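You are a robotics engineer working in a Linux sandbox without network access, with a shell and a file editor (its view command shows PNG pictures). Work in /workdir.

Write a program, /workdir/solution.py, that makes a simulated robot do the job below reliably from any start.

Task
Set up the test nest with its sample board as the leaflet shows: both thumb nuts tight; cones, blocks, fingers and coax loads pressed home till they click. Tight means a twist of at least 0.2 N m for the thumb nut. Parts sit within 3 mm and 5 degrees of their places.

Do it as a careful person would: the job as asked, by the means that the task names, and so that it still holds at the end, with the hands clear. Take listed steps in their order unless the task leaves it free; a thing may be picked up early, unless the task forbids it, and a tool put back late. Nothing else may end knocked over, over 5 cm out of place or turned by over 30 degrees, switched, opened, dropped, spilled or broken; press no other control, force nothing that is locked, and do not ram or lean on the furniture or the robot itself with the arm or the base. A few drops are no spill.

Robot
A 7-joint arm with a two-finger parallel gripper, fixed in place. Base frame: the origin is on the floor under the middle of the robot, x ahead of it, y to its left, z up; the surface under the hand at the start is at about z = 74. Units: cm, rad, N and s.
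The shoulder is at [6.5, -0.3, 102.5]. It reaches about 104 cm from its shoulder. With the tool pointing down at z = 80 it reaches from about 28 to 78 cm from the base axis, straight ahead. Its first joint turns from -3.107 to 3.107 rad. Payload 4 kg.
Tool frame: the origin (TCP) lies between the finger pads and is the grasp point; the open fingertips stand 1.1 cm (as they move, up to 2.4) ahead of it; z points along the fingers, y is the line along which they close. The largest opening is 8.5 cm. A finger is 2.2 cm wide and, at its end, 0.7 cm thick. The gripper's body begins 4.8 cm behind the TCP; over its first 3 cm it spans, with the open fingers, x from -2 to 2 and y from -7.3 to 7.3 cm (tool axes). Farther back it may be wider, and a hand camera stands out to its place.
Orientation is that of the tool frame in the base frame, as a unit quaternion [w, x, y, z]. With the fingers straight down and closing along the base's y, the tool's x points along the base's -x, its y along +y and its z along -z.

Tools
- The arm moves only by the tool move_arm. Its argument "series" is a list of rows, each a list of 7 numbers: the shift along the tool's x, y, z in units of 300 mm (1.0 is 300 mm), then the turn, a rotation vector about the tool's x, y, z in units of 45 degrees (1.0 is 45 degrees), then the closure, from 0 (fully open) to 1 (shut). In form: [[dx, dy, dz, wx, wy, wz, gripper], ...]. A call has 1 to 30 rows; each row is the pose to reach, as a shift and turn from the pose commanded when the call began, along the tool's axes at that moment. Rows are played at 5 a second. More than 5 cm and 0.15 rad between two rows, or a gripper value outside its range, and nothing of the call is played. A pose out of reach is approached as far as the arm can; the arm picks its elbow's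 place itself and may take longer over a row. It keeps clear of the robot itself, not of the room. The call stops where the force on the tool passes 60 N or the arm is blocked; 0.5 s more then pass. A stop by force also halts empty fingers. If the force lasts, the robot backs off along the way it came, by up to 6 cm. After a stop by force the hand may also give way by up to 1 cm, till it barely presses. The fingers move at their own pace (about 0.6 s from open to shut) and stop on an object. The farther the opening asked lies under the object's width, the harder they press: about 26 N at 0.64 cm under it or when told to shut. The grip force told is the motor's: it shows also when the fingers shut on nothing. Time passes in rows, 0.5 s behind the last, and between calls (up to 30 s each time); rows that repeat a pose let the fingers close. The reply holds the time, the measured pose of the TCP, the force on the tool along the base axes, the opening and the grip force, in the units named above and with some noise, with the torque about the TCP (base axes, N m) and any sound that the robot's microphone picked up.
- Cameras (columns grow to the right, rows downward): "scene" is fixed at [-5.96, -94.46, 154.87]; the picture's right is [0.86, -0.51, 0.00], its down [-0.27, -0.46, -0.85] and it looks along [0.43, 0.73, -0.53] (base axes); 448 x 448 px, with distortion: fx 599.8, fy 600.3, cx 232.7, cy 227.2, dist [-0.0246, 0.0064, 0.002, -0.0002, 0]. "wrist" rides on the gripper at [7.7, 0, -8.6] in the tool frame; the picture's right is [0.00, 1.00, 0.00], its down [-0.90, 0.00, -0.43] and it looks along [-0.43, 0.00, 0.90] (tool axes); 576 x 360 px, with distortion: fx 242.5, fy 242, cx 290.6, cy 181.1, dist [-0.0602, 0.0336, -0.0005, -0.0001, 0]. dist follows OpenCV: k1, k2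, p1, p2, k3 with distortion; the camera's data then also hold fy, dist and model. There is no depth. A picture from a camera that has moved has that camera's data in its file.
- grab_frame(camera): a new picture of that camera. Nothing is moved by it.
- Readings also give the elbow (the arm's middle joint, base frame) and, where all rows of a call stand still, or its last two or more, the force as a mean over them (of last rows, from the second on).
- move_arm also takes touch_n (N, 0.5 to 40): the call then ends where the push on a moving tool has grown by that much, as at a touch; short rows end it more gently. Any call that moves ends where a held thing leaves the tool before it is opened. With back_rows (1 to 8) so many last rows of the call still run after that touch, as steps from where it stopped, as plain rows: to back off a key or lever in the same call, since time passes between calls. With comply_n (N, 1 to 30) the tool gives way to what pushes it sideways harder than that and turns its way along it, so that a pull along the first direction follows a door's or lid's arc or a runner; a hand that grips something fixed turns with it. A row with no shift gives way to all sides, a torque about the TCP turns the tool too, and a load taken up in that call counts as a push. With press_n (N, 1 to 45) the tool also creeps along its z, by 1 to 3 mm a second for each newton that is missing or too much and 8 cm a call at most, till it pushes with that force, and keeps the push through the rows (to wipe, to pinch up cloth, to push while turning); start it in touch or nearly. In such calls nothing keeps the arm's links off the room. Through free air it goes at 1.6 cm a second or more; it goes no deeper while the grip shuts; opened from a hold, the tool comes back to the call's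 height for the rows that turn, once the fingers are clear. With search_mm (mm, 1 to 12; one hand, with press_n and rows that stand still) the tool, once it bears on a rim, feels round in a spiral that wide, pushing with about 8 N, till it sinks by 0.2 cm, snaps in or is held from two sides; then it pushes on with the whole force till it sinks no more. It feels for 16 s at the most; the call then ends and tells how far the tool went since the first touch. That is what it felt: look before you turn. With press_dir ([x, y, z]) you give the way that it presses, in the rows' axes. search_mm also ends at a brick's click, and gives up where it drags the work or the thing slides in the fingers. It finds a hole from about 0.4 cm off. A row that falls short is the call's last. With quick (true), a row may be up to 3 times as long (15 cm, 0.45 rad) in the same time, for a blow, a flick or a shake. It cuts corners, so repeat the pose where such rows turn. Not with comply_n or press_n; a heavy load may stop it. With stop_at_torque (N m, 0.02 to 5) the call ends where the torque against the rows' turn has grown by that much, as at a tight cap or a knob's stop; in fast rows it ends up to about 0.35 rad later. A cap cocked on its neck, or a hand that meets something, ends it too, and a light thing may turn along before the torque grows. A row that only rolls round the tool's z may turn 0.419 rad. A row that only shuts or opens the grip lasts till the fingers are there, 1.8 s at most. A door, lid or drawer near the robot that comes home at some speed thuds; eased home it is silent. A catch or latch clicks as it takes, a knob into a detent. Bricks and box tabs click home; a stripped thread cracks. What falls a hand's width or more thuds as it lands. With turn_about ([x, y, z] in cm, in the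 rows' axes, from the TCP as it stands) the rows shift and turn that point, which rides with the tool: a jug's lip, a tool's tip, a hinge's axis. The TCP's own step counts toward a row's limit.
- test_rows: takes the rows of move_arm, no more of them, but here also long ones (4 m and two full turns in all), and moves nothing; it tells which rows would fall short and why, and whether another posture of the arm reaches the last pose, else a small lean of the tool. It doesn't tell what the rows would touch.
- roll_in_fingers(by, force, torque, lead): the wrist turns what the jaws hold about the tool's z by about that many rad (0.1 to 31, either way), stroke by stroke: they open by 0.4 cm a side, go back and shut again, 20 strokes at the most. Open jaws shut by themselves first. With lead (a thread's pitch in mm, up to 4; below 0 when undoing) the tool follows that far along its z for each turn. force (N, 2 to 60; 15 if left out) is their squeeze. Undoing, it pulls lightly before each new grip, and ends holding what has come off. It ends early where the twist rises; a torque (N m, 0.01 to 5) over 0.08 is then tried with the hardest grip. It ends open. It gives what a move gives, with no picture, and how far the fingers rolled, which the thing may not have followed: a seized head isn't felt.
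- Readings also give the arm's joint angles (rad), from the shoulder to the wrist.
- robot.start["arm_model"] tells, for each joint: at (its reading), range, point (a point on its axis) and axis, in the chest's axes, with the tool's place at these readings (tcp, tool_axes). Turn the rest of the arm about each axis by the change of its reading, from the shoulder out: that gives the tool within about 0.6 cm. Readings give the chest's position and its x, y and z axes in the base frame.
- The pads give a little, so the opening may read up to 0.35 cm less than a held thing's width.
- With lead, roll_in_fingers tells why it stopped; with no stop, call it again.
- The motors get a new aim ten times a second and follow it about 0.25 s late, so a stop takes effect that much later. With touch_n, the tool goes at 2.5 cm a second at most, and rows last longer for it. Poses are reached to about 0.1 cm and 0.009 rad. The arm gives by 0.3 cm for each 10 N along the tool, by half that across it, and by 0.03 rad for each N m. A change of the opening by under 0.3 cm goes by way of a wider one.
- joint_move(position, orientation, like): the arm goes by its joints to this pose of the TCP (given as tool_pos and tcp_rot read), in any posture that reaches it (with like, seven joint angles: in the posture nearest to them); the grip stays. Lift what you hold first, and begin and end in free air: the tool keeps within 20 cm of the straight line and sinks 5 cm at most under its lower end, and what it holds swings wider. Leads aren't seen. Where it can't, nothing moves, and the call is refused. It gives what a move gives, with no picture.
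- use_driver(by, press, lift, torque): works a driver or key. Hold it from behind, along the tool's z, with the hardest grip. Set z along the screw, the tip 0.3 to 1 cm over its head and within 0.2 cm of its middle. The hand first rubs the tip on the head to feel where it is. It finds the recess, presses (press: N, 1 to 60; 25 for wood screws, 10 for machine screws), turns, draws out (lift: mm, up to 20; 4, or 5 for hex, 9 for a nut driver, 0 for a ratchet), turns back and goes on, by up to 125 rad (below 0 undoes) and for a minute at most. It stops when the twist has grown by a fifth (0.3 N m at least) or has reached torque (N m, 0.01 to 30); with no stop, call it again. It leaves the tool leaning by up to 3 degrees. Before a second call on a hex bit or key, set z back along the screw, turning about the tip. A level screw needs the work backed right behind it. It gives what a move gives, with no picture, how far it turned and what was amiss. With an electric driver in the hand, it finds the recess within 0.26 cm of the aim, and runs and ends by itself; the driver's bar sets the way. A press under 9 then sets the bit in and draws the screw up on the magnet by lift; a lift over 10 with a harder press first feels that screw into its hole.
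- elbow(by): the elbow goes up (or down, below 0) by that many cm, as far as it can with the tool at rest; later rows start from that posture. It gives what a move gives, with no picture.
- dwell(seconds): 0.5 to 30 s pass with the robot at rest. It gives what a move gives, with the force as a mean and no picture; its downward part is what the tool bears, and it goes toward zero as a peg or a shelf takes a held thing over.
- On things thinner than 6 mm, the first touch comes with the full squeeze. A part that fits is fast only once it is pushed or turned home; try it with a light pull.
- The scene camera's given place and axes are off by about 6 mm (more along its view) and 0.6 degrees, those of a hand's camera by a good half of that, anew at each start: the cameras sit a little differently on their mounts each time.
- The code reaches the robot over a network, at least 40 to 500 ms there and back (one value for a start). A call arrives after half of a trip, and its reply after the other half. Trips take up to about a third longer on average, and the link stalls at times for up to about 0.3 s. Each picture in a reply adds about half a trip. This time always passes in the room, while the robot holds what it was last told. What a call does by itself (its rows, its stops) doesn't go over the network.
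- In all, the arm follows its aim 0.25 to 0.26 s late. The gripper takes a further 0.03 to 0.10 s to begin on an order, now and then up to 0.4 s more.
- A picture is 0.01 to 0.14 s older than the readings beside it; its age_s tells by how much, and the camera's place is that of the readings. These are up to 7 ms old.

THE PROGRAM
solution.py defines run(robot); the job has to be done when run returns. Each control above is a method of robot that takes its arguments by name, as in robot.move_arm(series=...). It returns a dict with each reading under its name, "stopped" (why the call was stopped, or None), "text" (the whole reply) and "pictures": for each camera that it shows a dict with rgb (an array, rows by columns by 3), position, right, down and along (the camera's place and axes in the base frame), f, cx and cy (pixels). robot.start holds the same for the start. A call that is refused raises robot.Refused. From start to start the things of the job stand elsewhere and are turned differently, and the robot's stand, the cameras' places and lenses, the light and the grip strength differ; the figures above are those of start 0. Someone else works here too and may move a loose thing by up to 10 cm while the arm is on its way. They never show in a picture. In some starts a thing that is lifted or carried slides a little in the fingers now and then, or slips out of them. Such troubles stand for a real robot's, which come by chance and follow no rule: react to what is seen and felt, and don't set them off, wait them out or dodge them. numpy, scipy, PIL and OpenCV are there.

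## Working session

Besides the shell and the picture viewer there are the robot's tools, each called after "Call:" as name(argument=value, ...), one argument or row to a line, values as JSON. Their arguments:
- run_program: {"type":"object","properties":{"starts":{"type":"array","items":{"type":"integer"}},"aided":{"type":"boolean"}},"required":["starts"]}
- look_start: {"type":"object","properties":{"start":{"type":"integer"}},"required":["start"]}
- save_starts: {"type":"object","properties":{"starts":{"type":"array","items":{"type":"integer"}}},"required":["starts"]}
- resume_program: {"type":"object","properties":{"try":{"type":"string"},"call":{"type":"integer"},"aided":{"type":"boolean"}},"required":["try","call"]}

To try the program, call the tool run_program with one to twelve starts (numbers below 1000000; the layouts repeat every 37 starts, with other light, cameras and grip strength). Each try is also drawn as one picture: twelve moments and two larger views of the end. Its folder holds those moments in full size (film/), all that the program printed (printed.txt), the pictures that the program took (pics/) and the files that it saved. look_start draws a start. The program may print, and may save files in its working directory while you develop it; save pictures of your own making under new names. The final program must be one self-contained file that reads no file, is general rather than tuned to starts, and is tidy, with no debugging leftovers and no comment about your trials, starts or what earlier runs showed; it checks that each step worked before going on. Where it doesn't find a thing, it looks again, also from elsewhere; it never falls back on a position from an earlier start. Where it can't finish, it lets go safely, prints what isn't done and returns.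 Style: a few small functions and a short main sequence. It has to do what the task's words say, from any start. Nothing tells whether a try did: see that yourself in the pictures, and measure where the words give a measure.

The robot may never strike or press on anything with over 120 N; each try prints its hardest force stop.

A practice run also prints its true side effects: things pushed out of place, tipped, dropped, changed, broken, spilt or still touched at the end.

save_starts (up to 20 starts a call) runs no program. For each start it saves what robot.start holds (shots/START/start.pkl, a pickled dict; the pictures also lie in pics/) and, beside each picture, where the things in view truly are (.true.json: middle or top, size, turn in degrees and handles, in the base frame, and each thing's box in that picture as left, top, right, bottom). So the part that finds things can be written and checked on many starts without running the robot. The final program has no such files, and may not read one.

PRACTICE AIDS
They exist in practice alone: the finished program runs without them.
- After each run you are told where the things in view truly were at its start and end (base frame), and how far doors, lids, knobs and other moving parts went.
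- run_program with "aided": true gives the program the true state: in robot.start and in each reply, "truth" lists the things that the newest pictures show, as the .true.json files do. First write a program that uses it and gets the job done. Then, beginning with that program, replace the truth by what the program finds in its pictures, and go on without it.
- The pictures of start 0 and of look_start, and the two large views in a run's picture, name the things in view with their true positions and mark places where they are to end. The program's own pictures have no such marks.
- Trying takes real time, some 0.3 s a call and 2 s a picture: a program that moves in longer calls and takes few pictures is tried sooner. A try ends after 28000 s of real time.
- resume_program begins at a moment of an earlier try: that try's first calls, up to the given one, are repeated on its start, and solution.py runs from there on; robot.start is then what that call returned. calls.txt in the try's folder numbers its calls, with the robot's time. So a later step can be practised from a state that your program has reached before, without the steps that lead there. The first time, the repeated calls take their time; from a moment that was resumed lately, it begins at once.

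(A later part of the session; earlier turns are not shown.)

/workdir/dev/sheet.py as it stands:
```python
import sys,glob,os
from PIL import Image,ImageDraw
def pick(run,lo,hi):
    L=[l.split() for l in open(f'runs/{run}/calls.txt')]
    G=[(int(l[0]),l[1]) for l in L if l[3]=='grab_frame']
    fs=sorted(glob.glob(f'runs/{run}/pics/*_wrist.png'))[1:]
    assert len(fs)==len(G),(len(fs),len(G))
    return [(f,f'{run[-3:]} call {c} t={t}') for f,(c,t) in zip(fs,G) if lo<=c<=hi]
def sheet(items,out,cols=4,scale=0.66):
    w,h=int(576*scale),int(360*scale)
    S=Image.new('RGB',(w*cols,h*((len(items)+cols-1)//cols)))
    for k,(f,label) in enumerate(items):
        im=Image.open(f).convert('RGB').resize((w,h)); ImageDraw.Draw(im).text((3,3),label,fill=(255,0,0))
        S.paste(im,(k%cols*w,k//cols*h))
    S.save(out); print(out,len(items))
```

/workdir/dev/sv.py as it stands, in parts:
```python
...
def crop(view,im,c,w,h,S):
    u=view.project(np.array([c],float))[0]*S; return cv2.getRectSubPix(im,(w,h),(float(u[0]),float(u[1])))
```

View /tmp/s750.png

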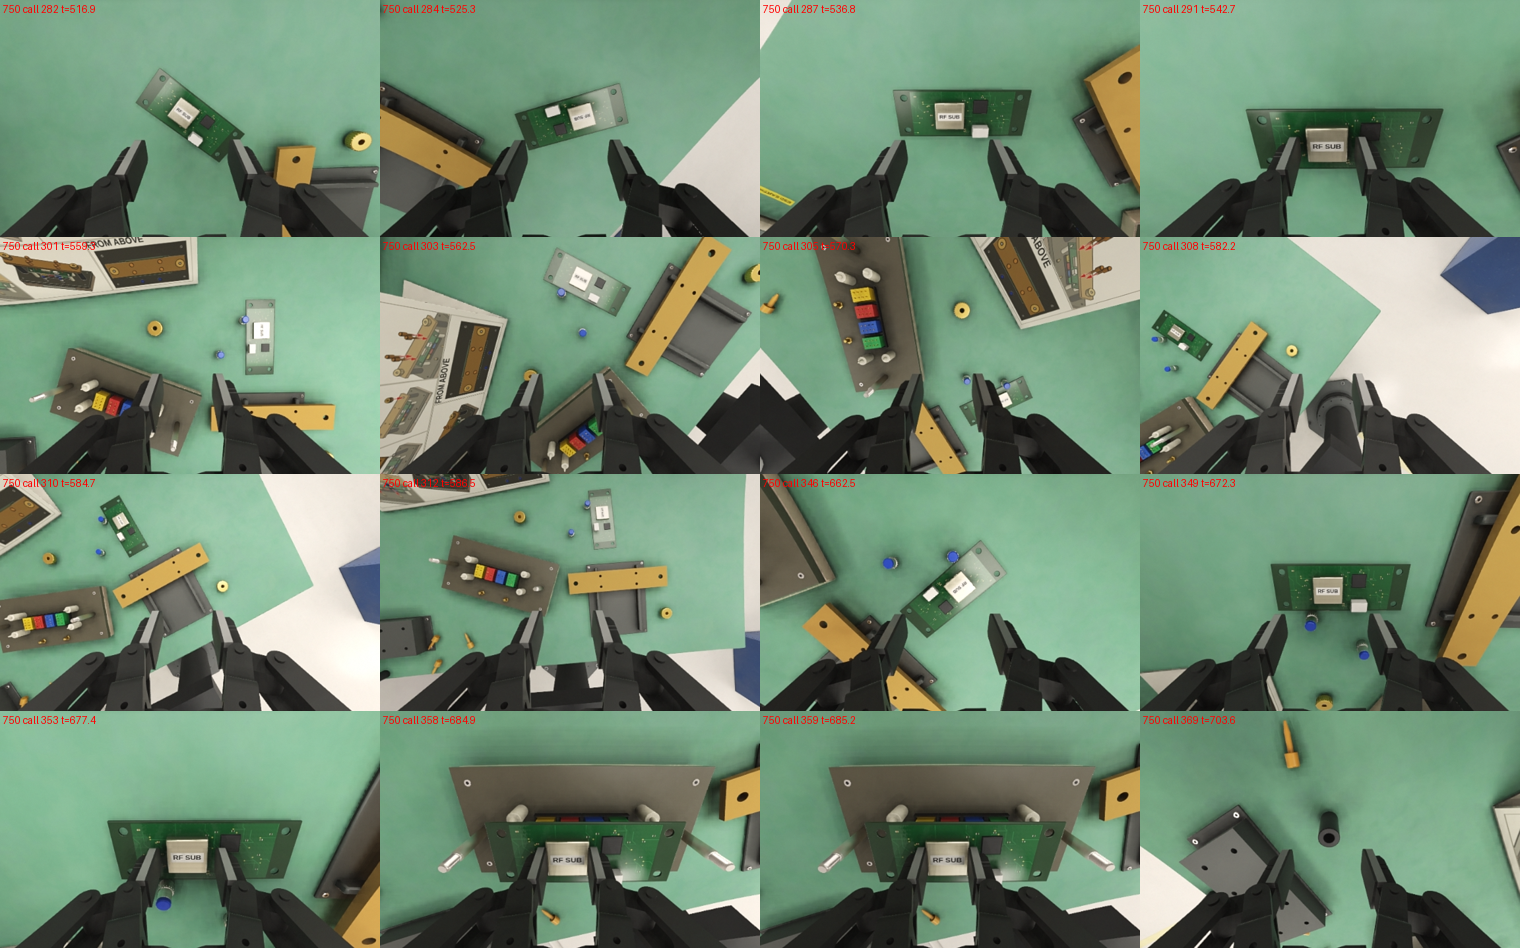

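View /tmp/s765.png

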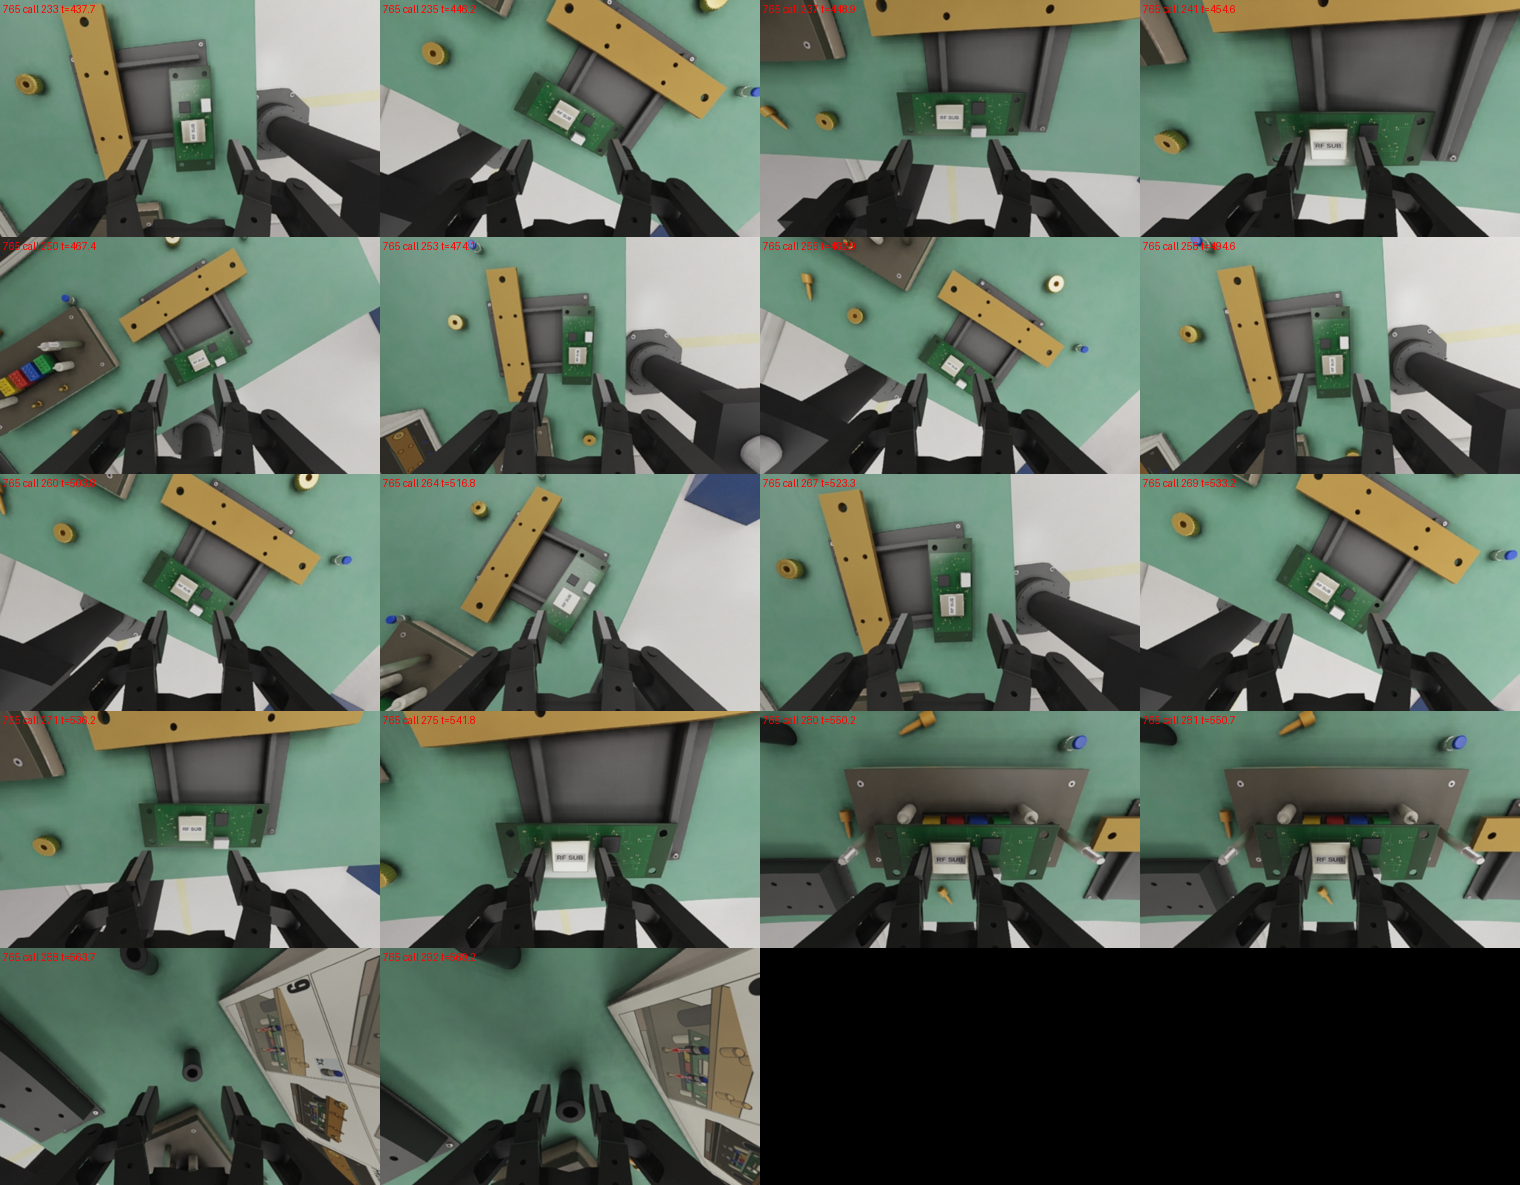

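View /tmp/s748.png

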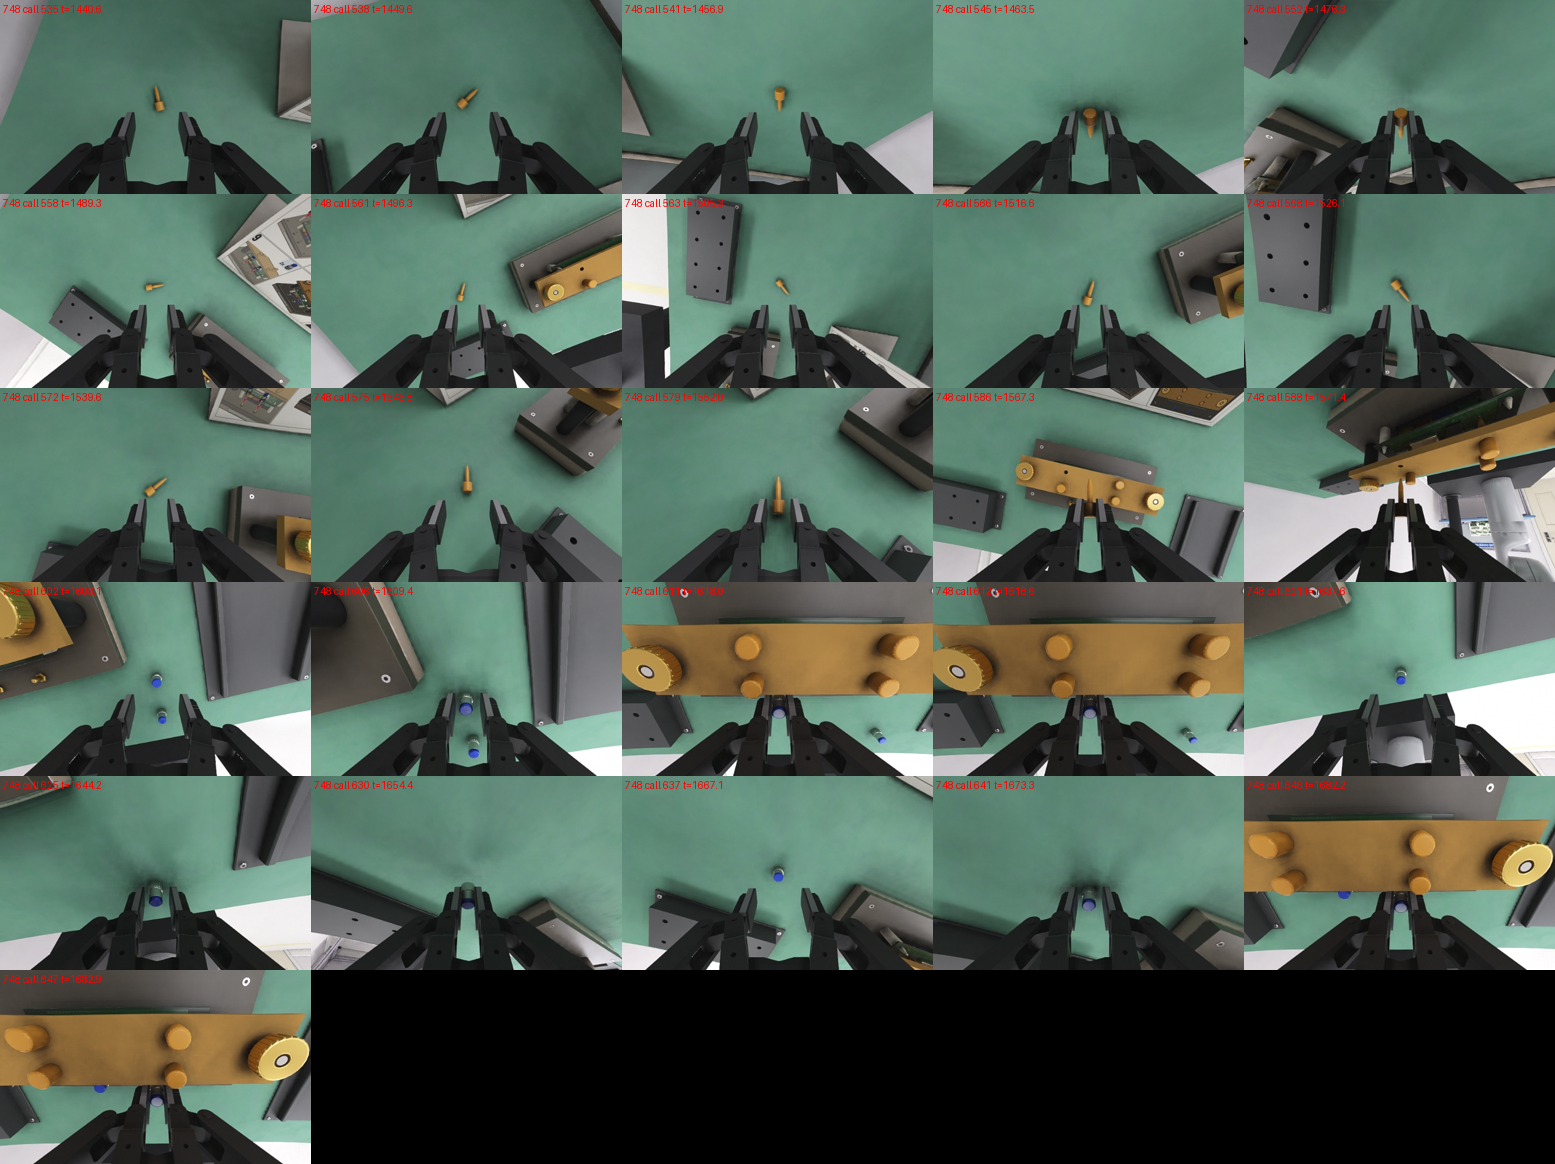

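```bash
cd /workdir && python3 - <<'E'
exec(open('/workdir/dev/sheet.py').read())
S=(748,750,752,754,758,761,763,765,769,773)
out=Image.new('RGB',(4*400,5*250))
for k,s in enumerate(S):
    run=f'036_start{s}'
    end=Image.open(sorted(glob.glob(f'runs/{run}/film/*.png'))[-1]).convert('RGB')
    w,h=end.size
    end=end.crop((int(w*.2),int(h*.2),int(w*.95),int(h*.2+w*.75*250/400))).resize((400,250))
    L=[l.split() for l in open(f'runs/{run}/calls.txt')]
    last=Image.open(pick(run,0,999)[-1][0]).convert('RGB').resize((400,250))
    for j,im in enumerate((end,last)):
        ImageDraw.Draw(im).text((3,3),f'{s} '+('end','last wrist picture')[j],fill=(255,0,0))
        out.paste(im,((k%2*2+j)*400,k//2*250))
out.save('/tmp/ends.png')
E
cmp solution.py runs/036_start773/solution.py && echo same as tested; grep -nE "\b(log|keep|trace|truth|pickle)\(|open\(" solution.py
```

```text
same as tested
231:# Bounds of log(red / green), log(blue / green) and brightness, with the light set by the bench's green.
247:    logs = np.log(rgb + 10)
```

View /tmp/ends.png

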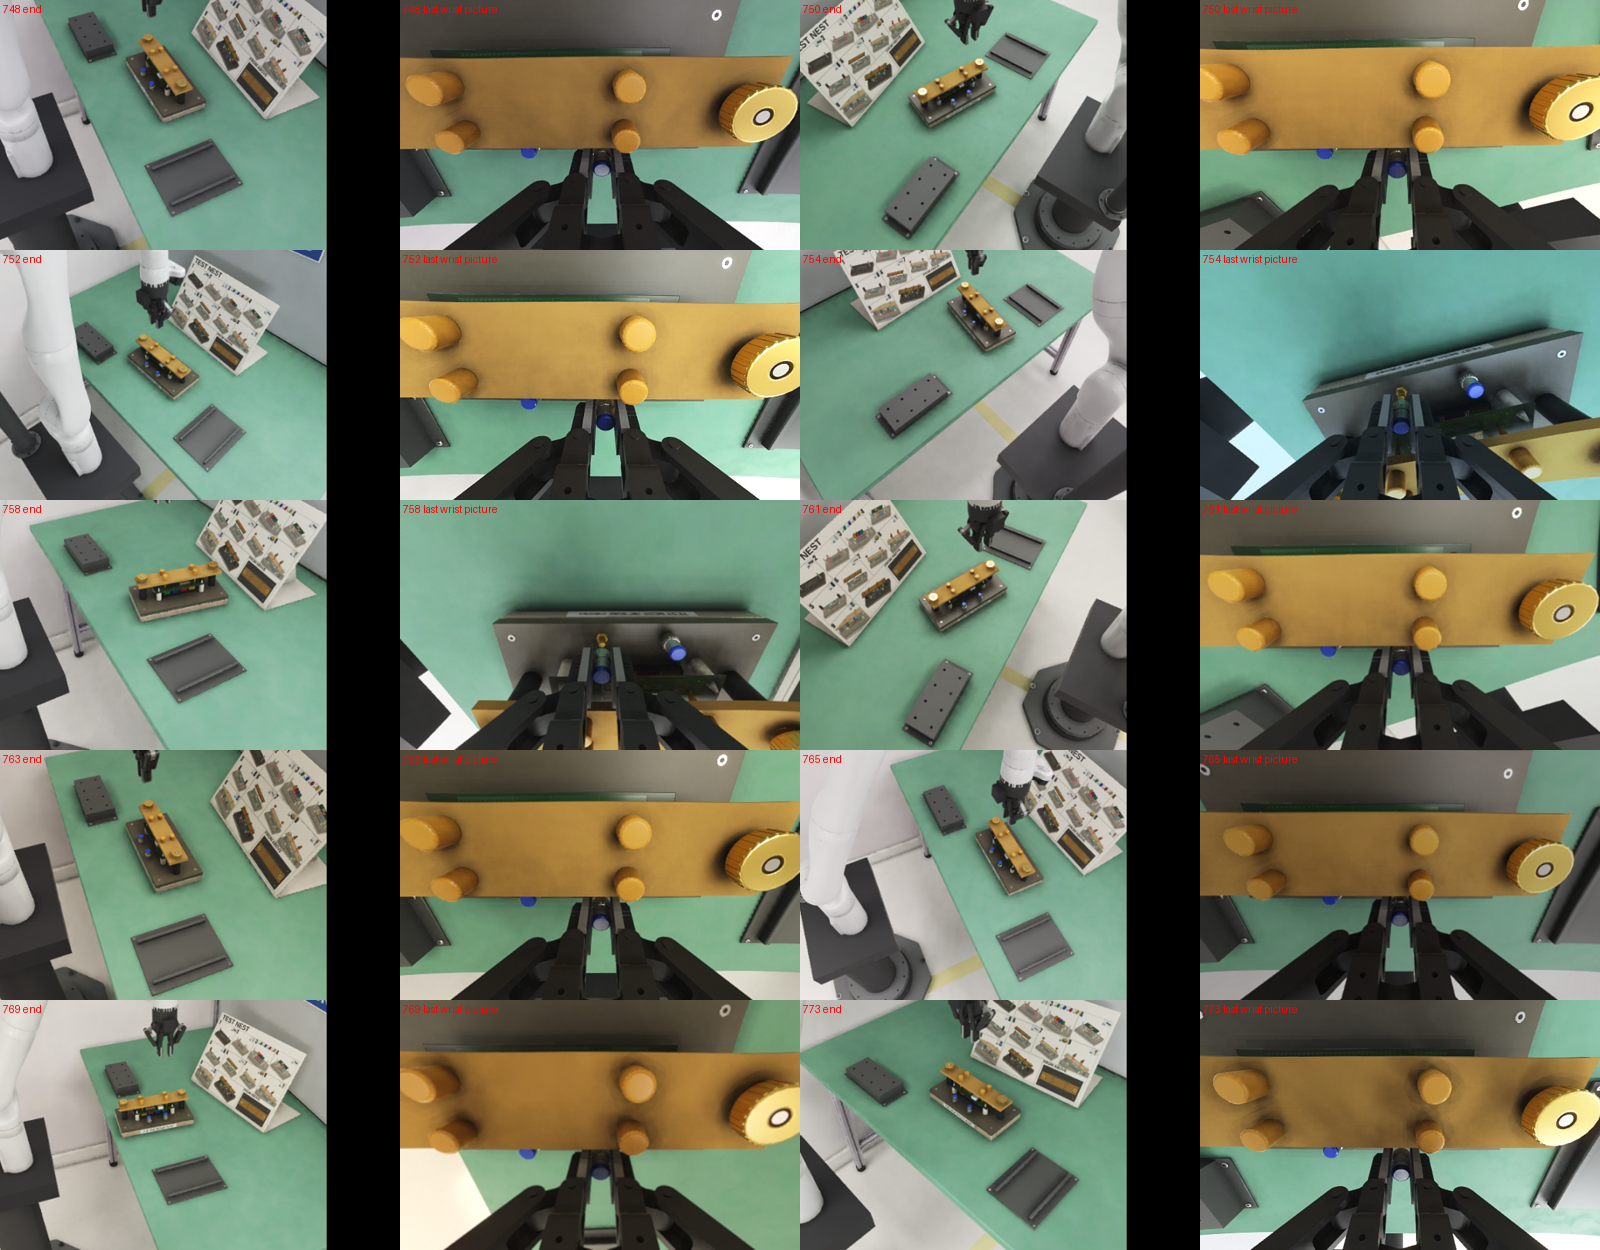

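```bash
cd /workdir && python3 - <<'E'
exec(open('/workdir/dev/sheet.py').read())
items=[]
for s,lo in ((748,130),(750,126),(758,424),(761,403),(765,526),(773,326)):
    items+=pick(f'036_start{s}',lo,lo+40)[:4]
items+=pick('036_start769',555,600)[:8][::2]
sheet(items,'/tmp/rest.png',4,0.6)
E
```

```text
/tmp/rest.png 28
```

View /tmp/rest.png

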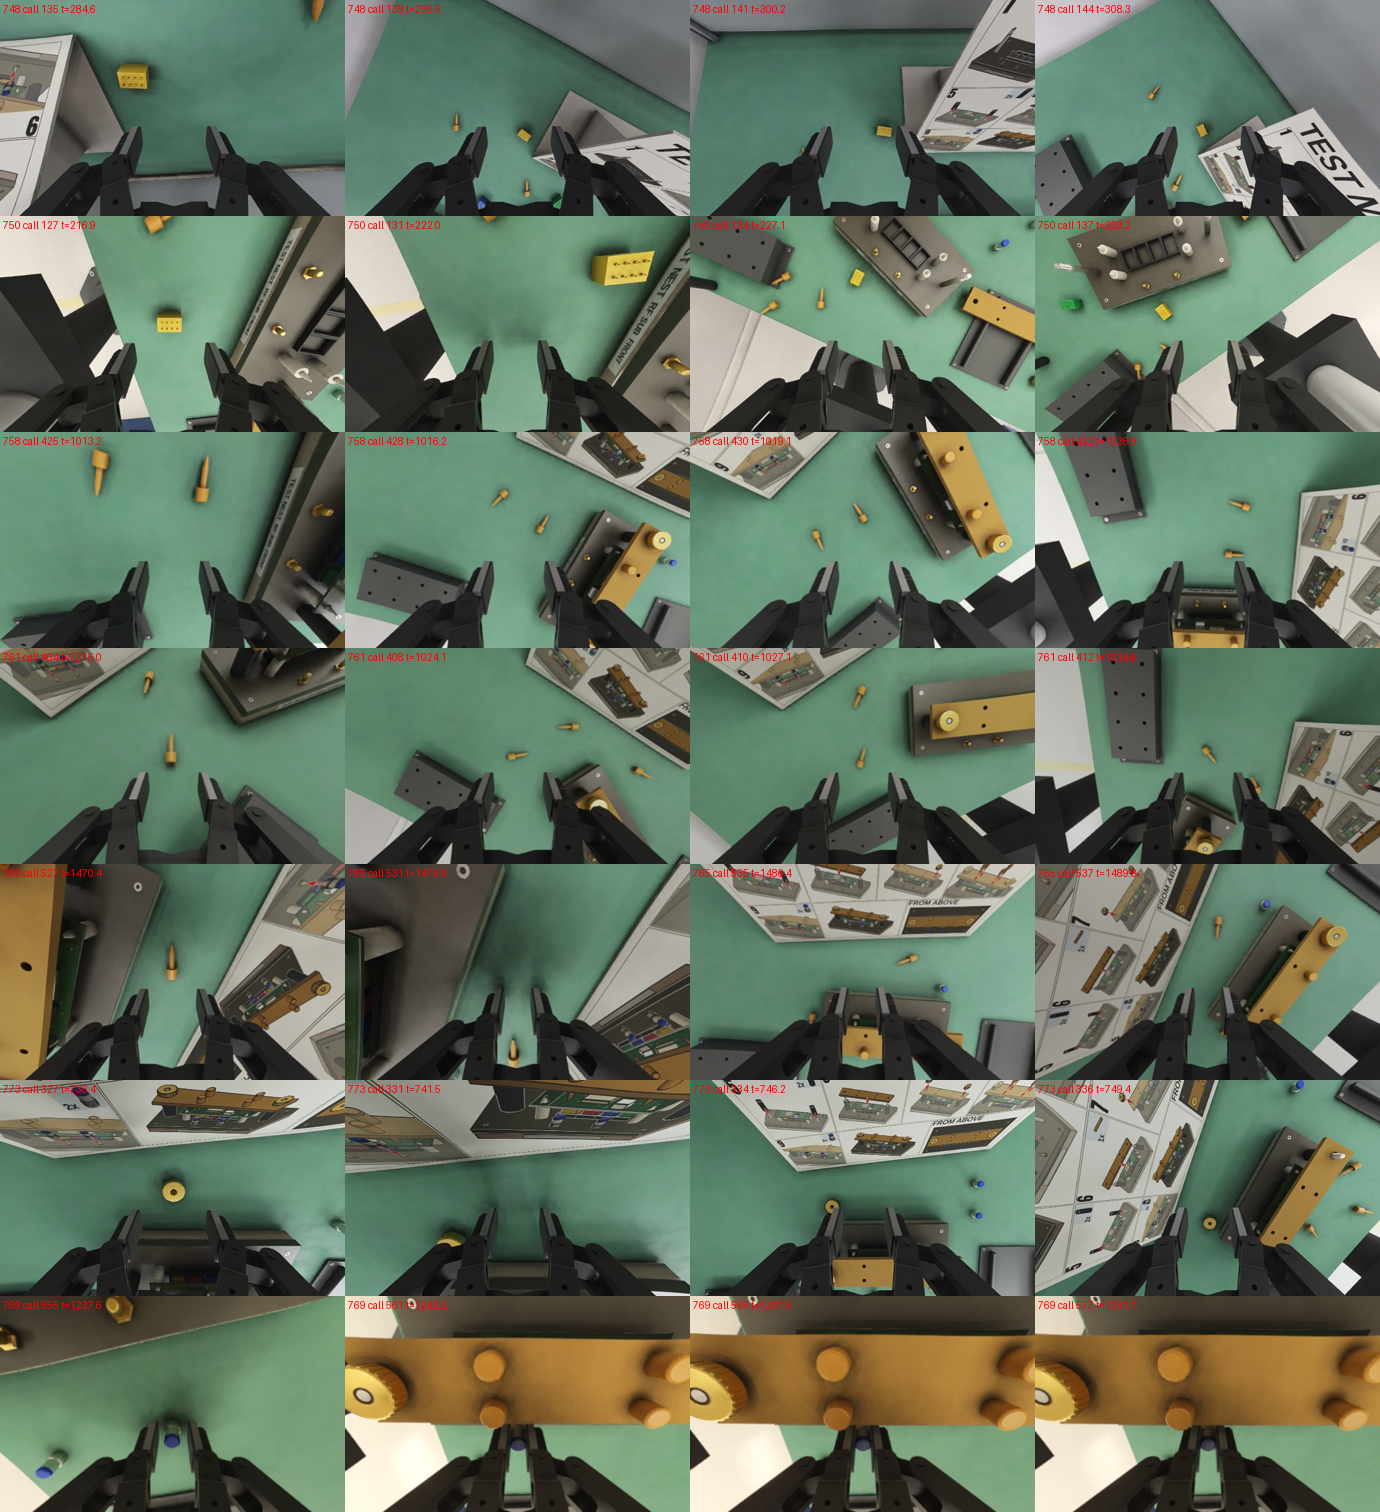

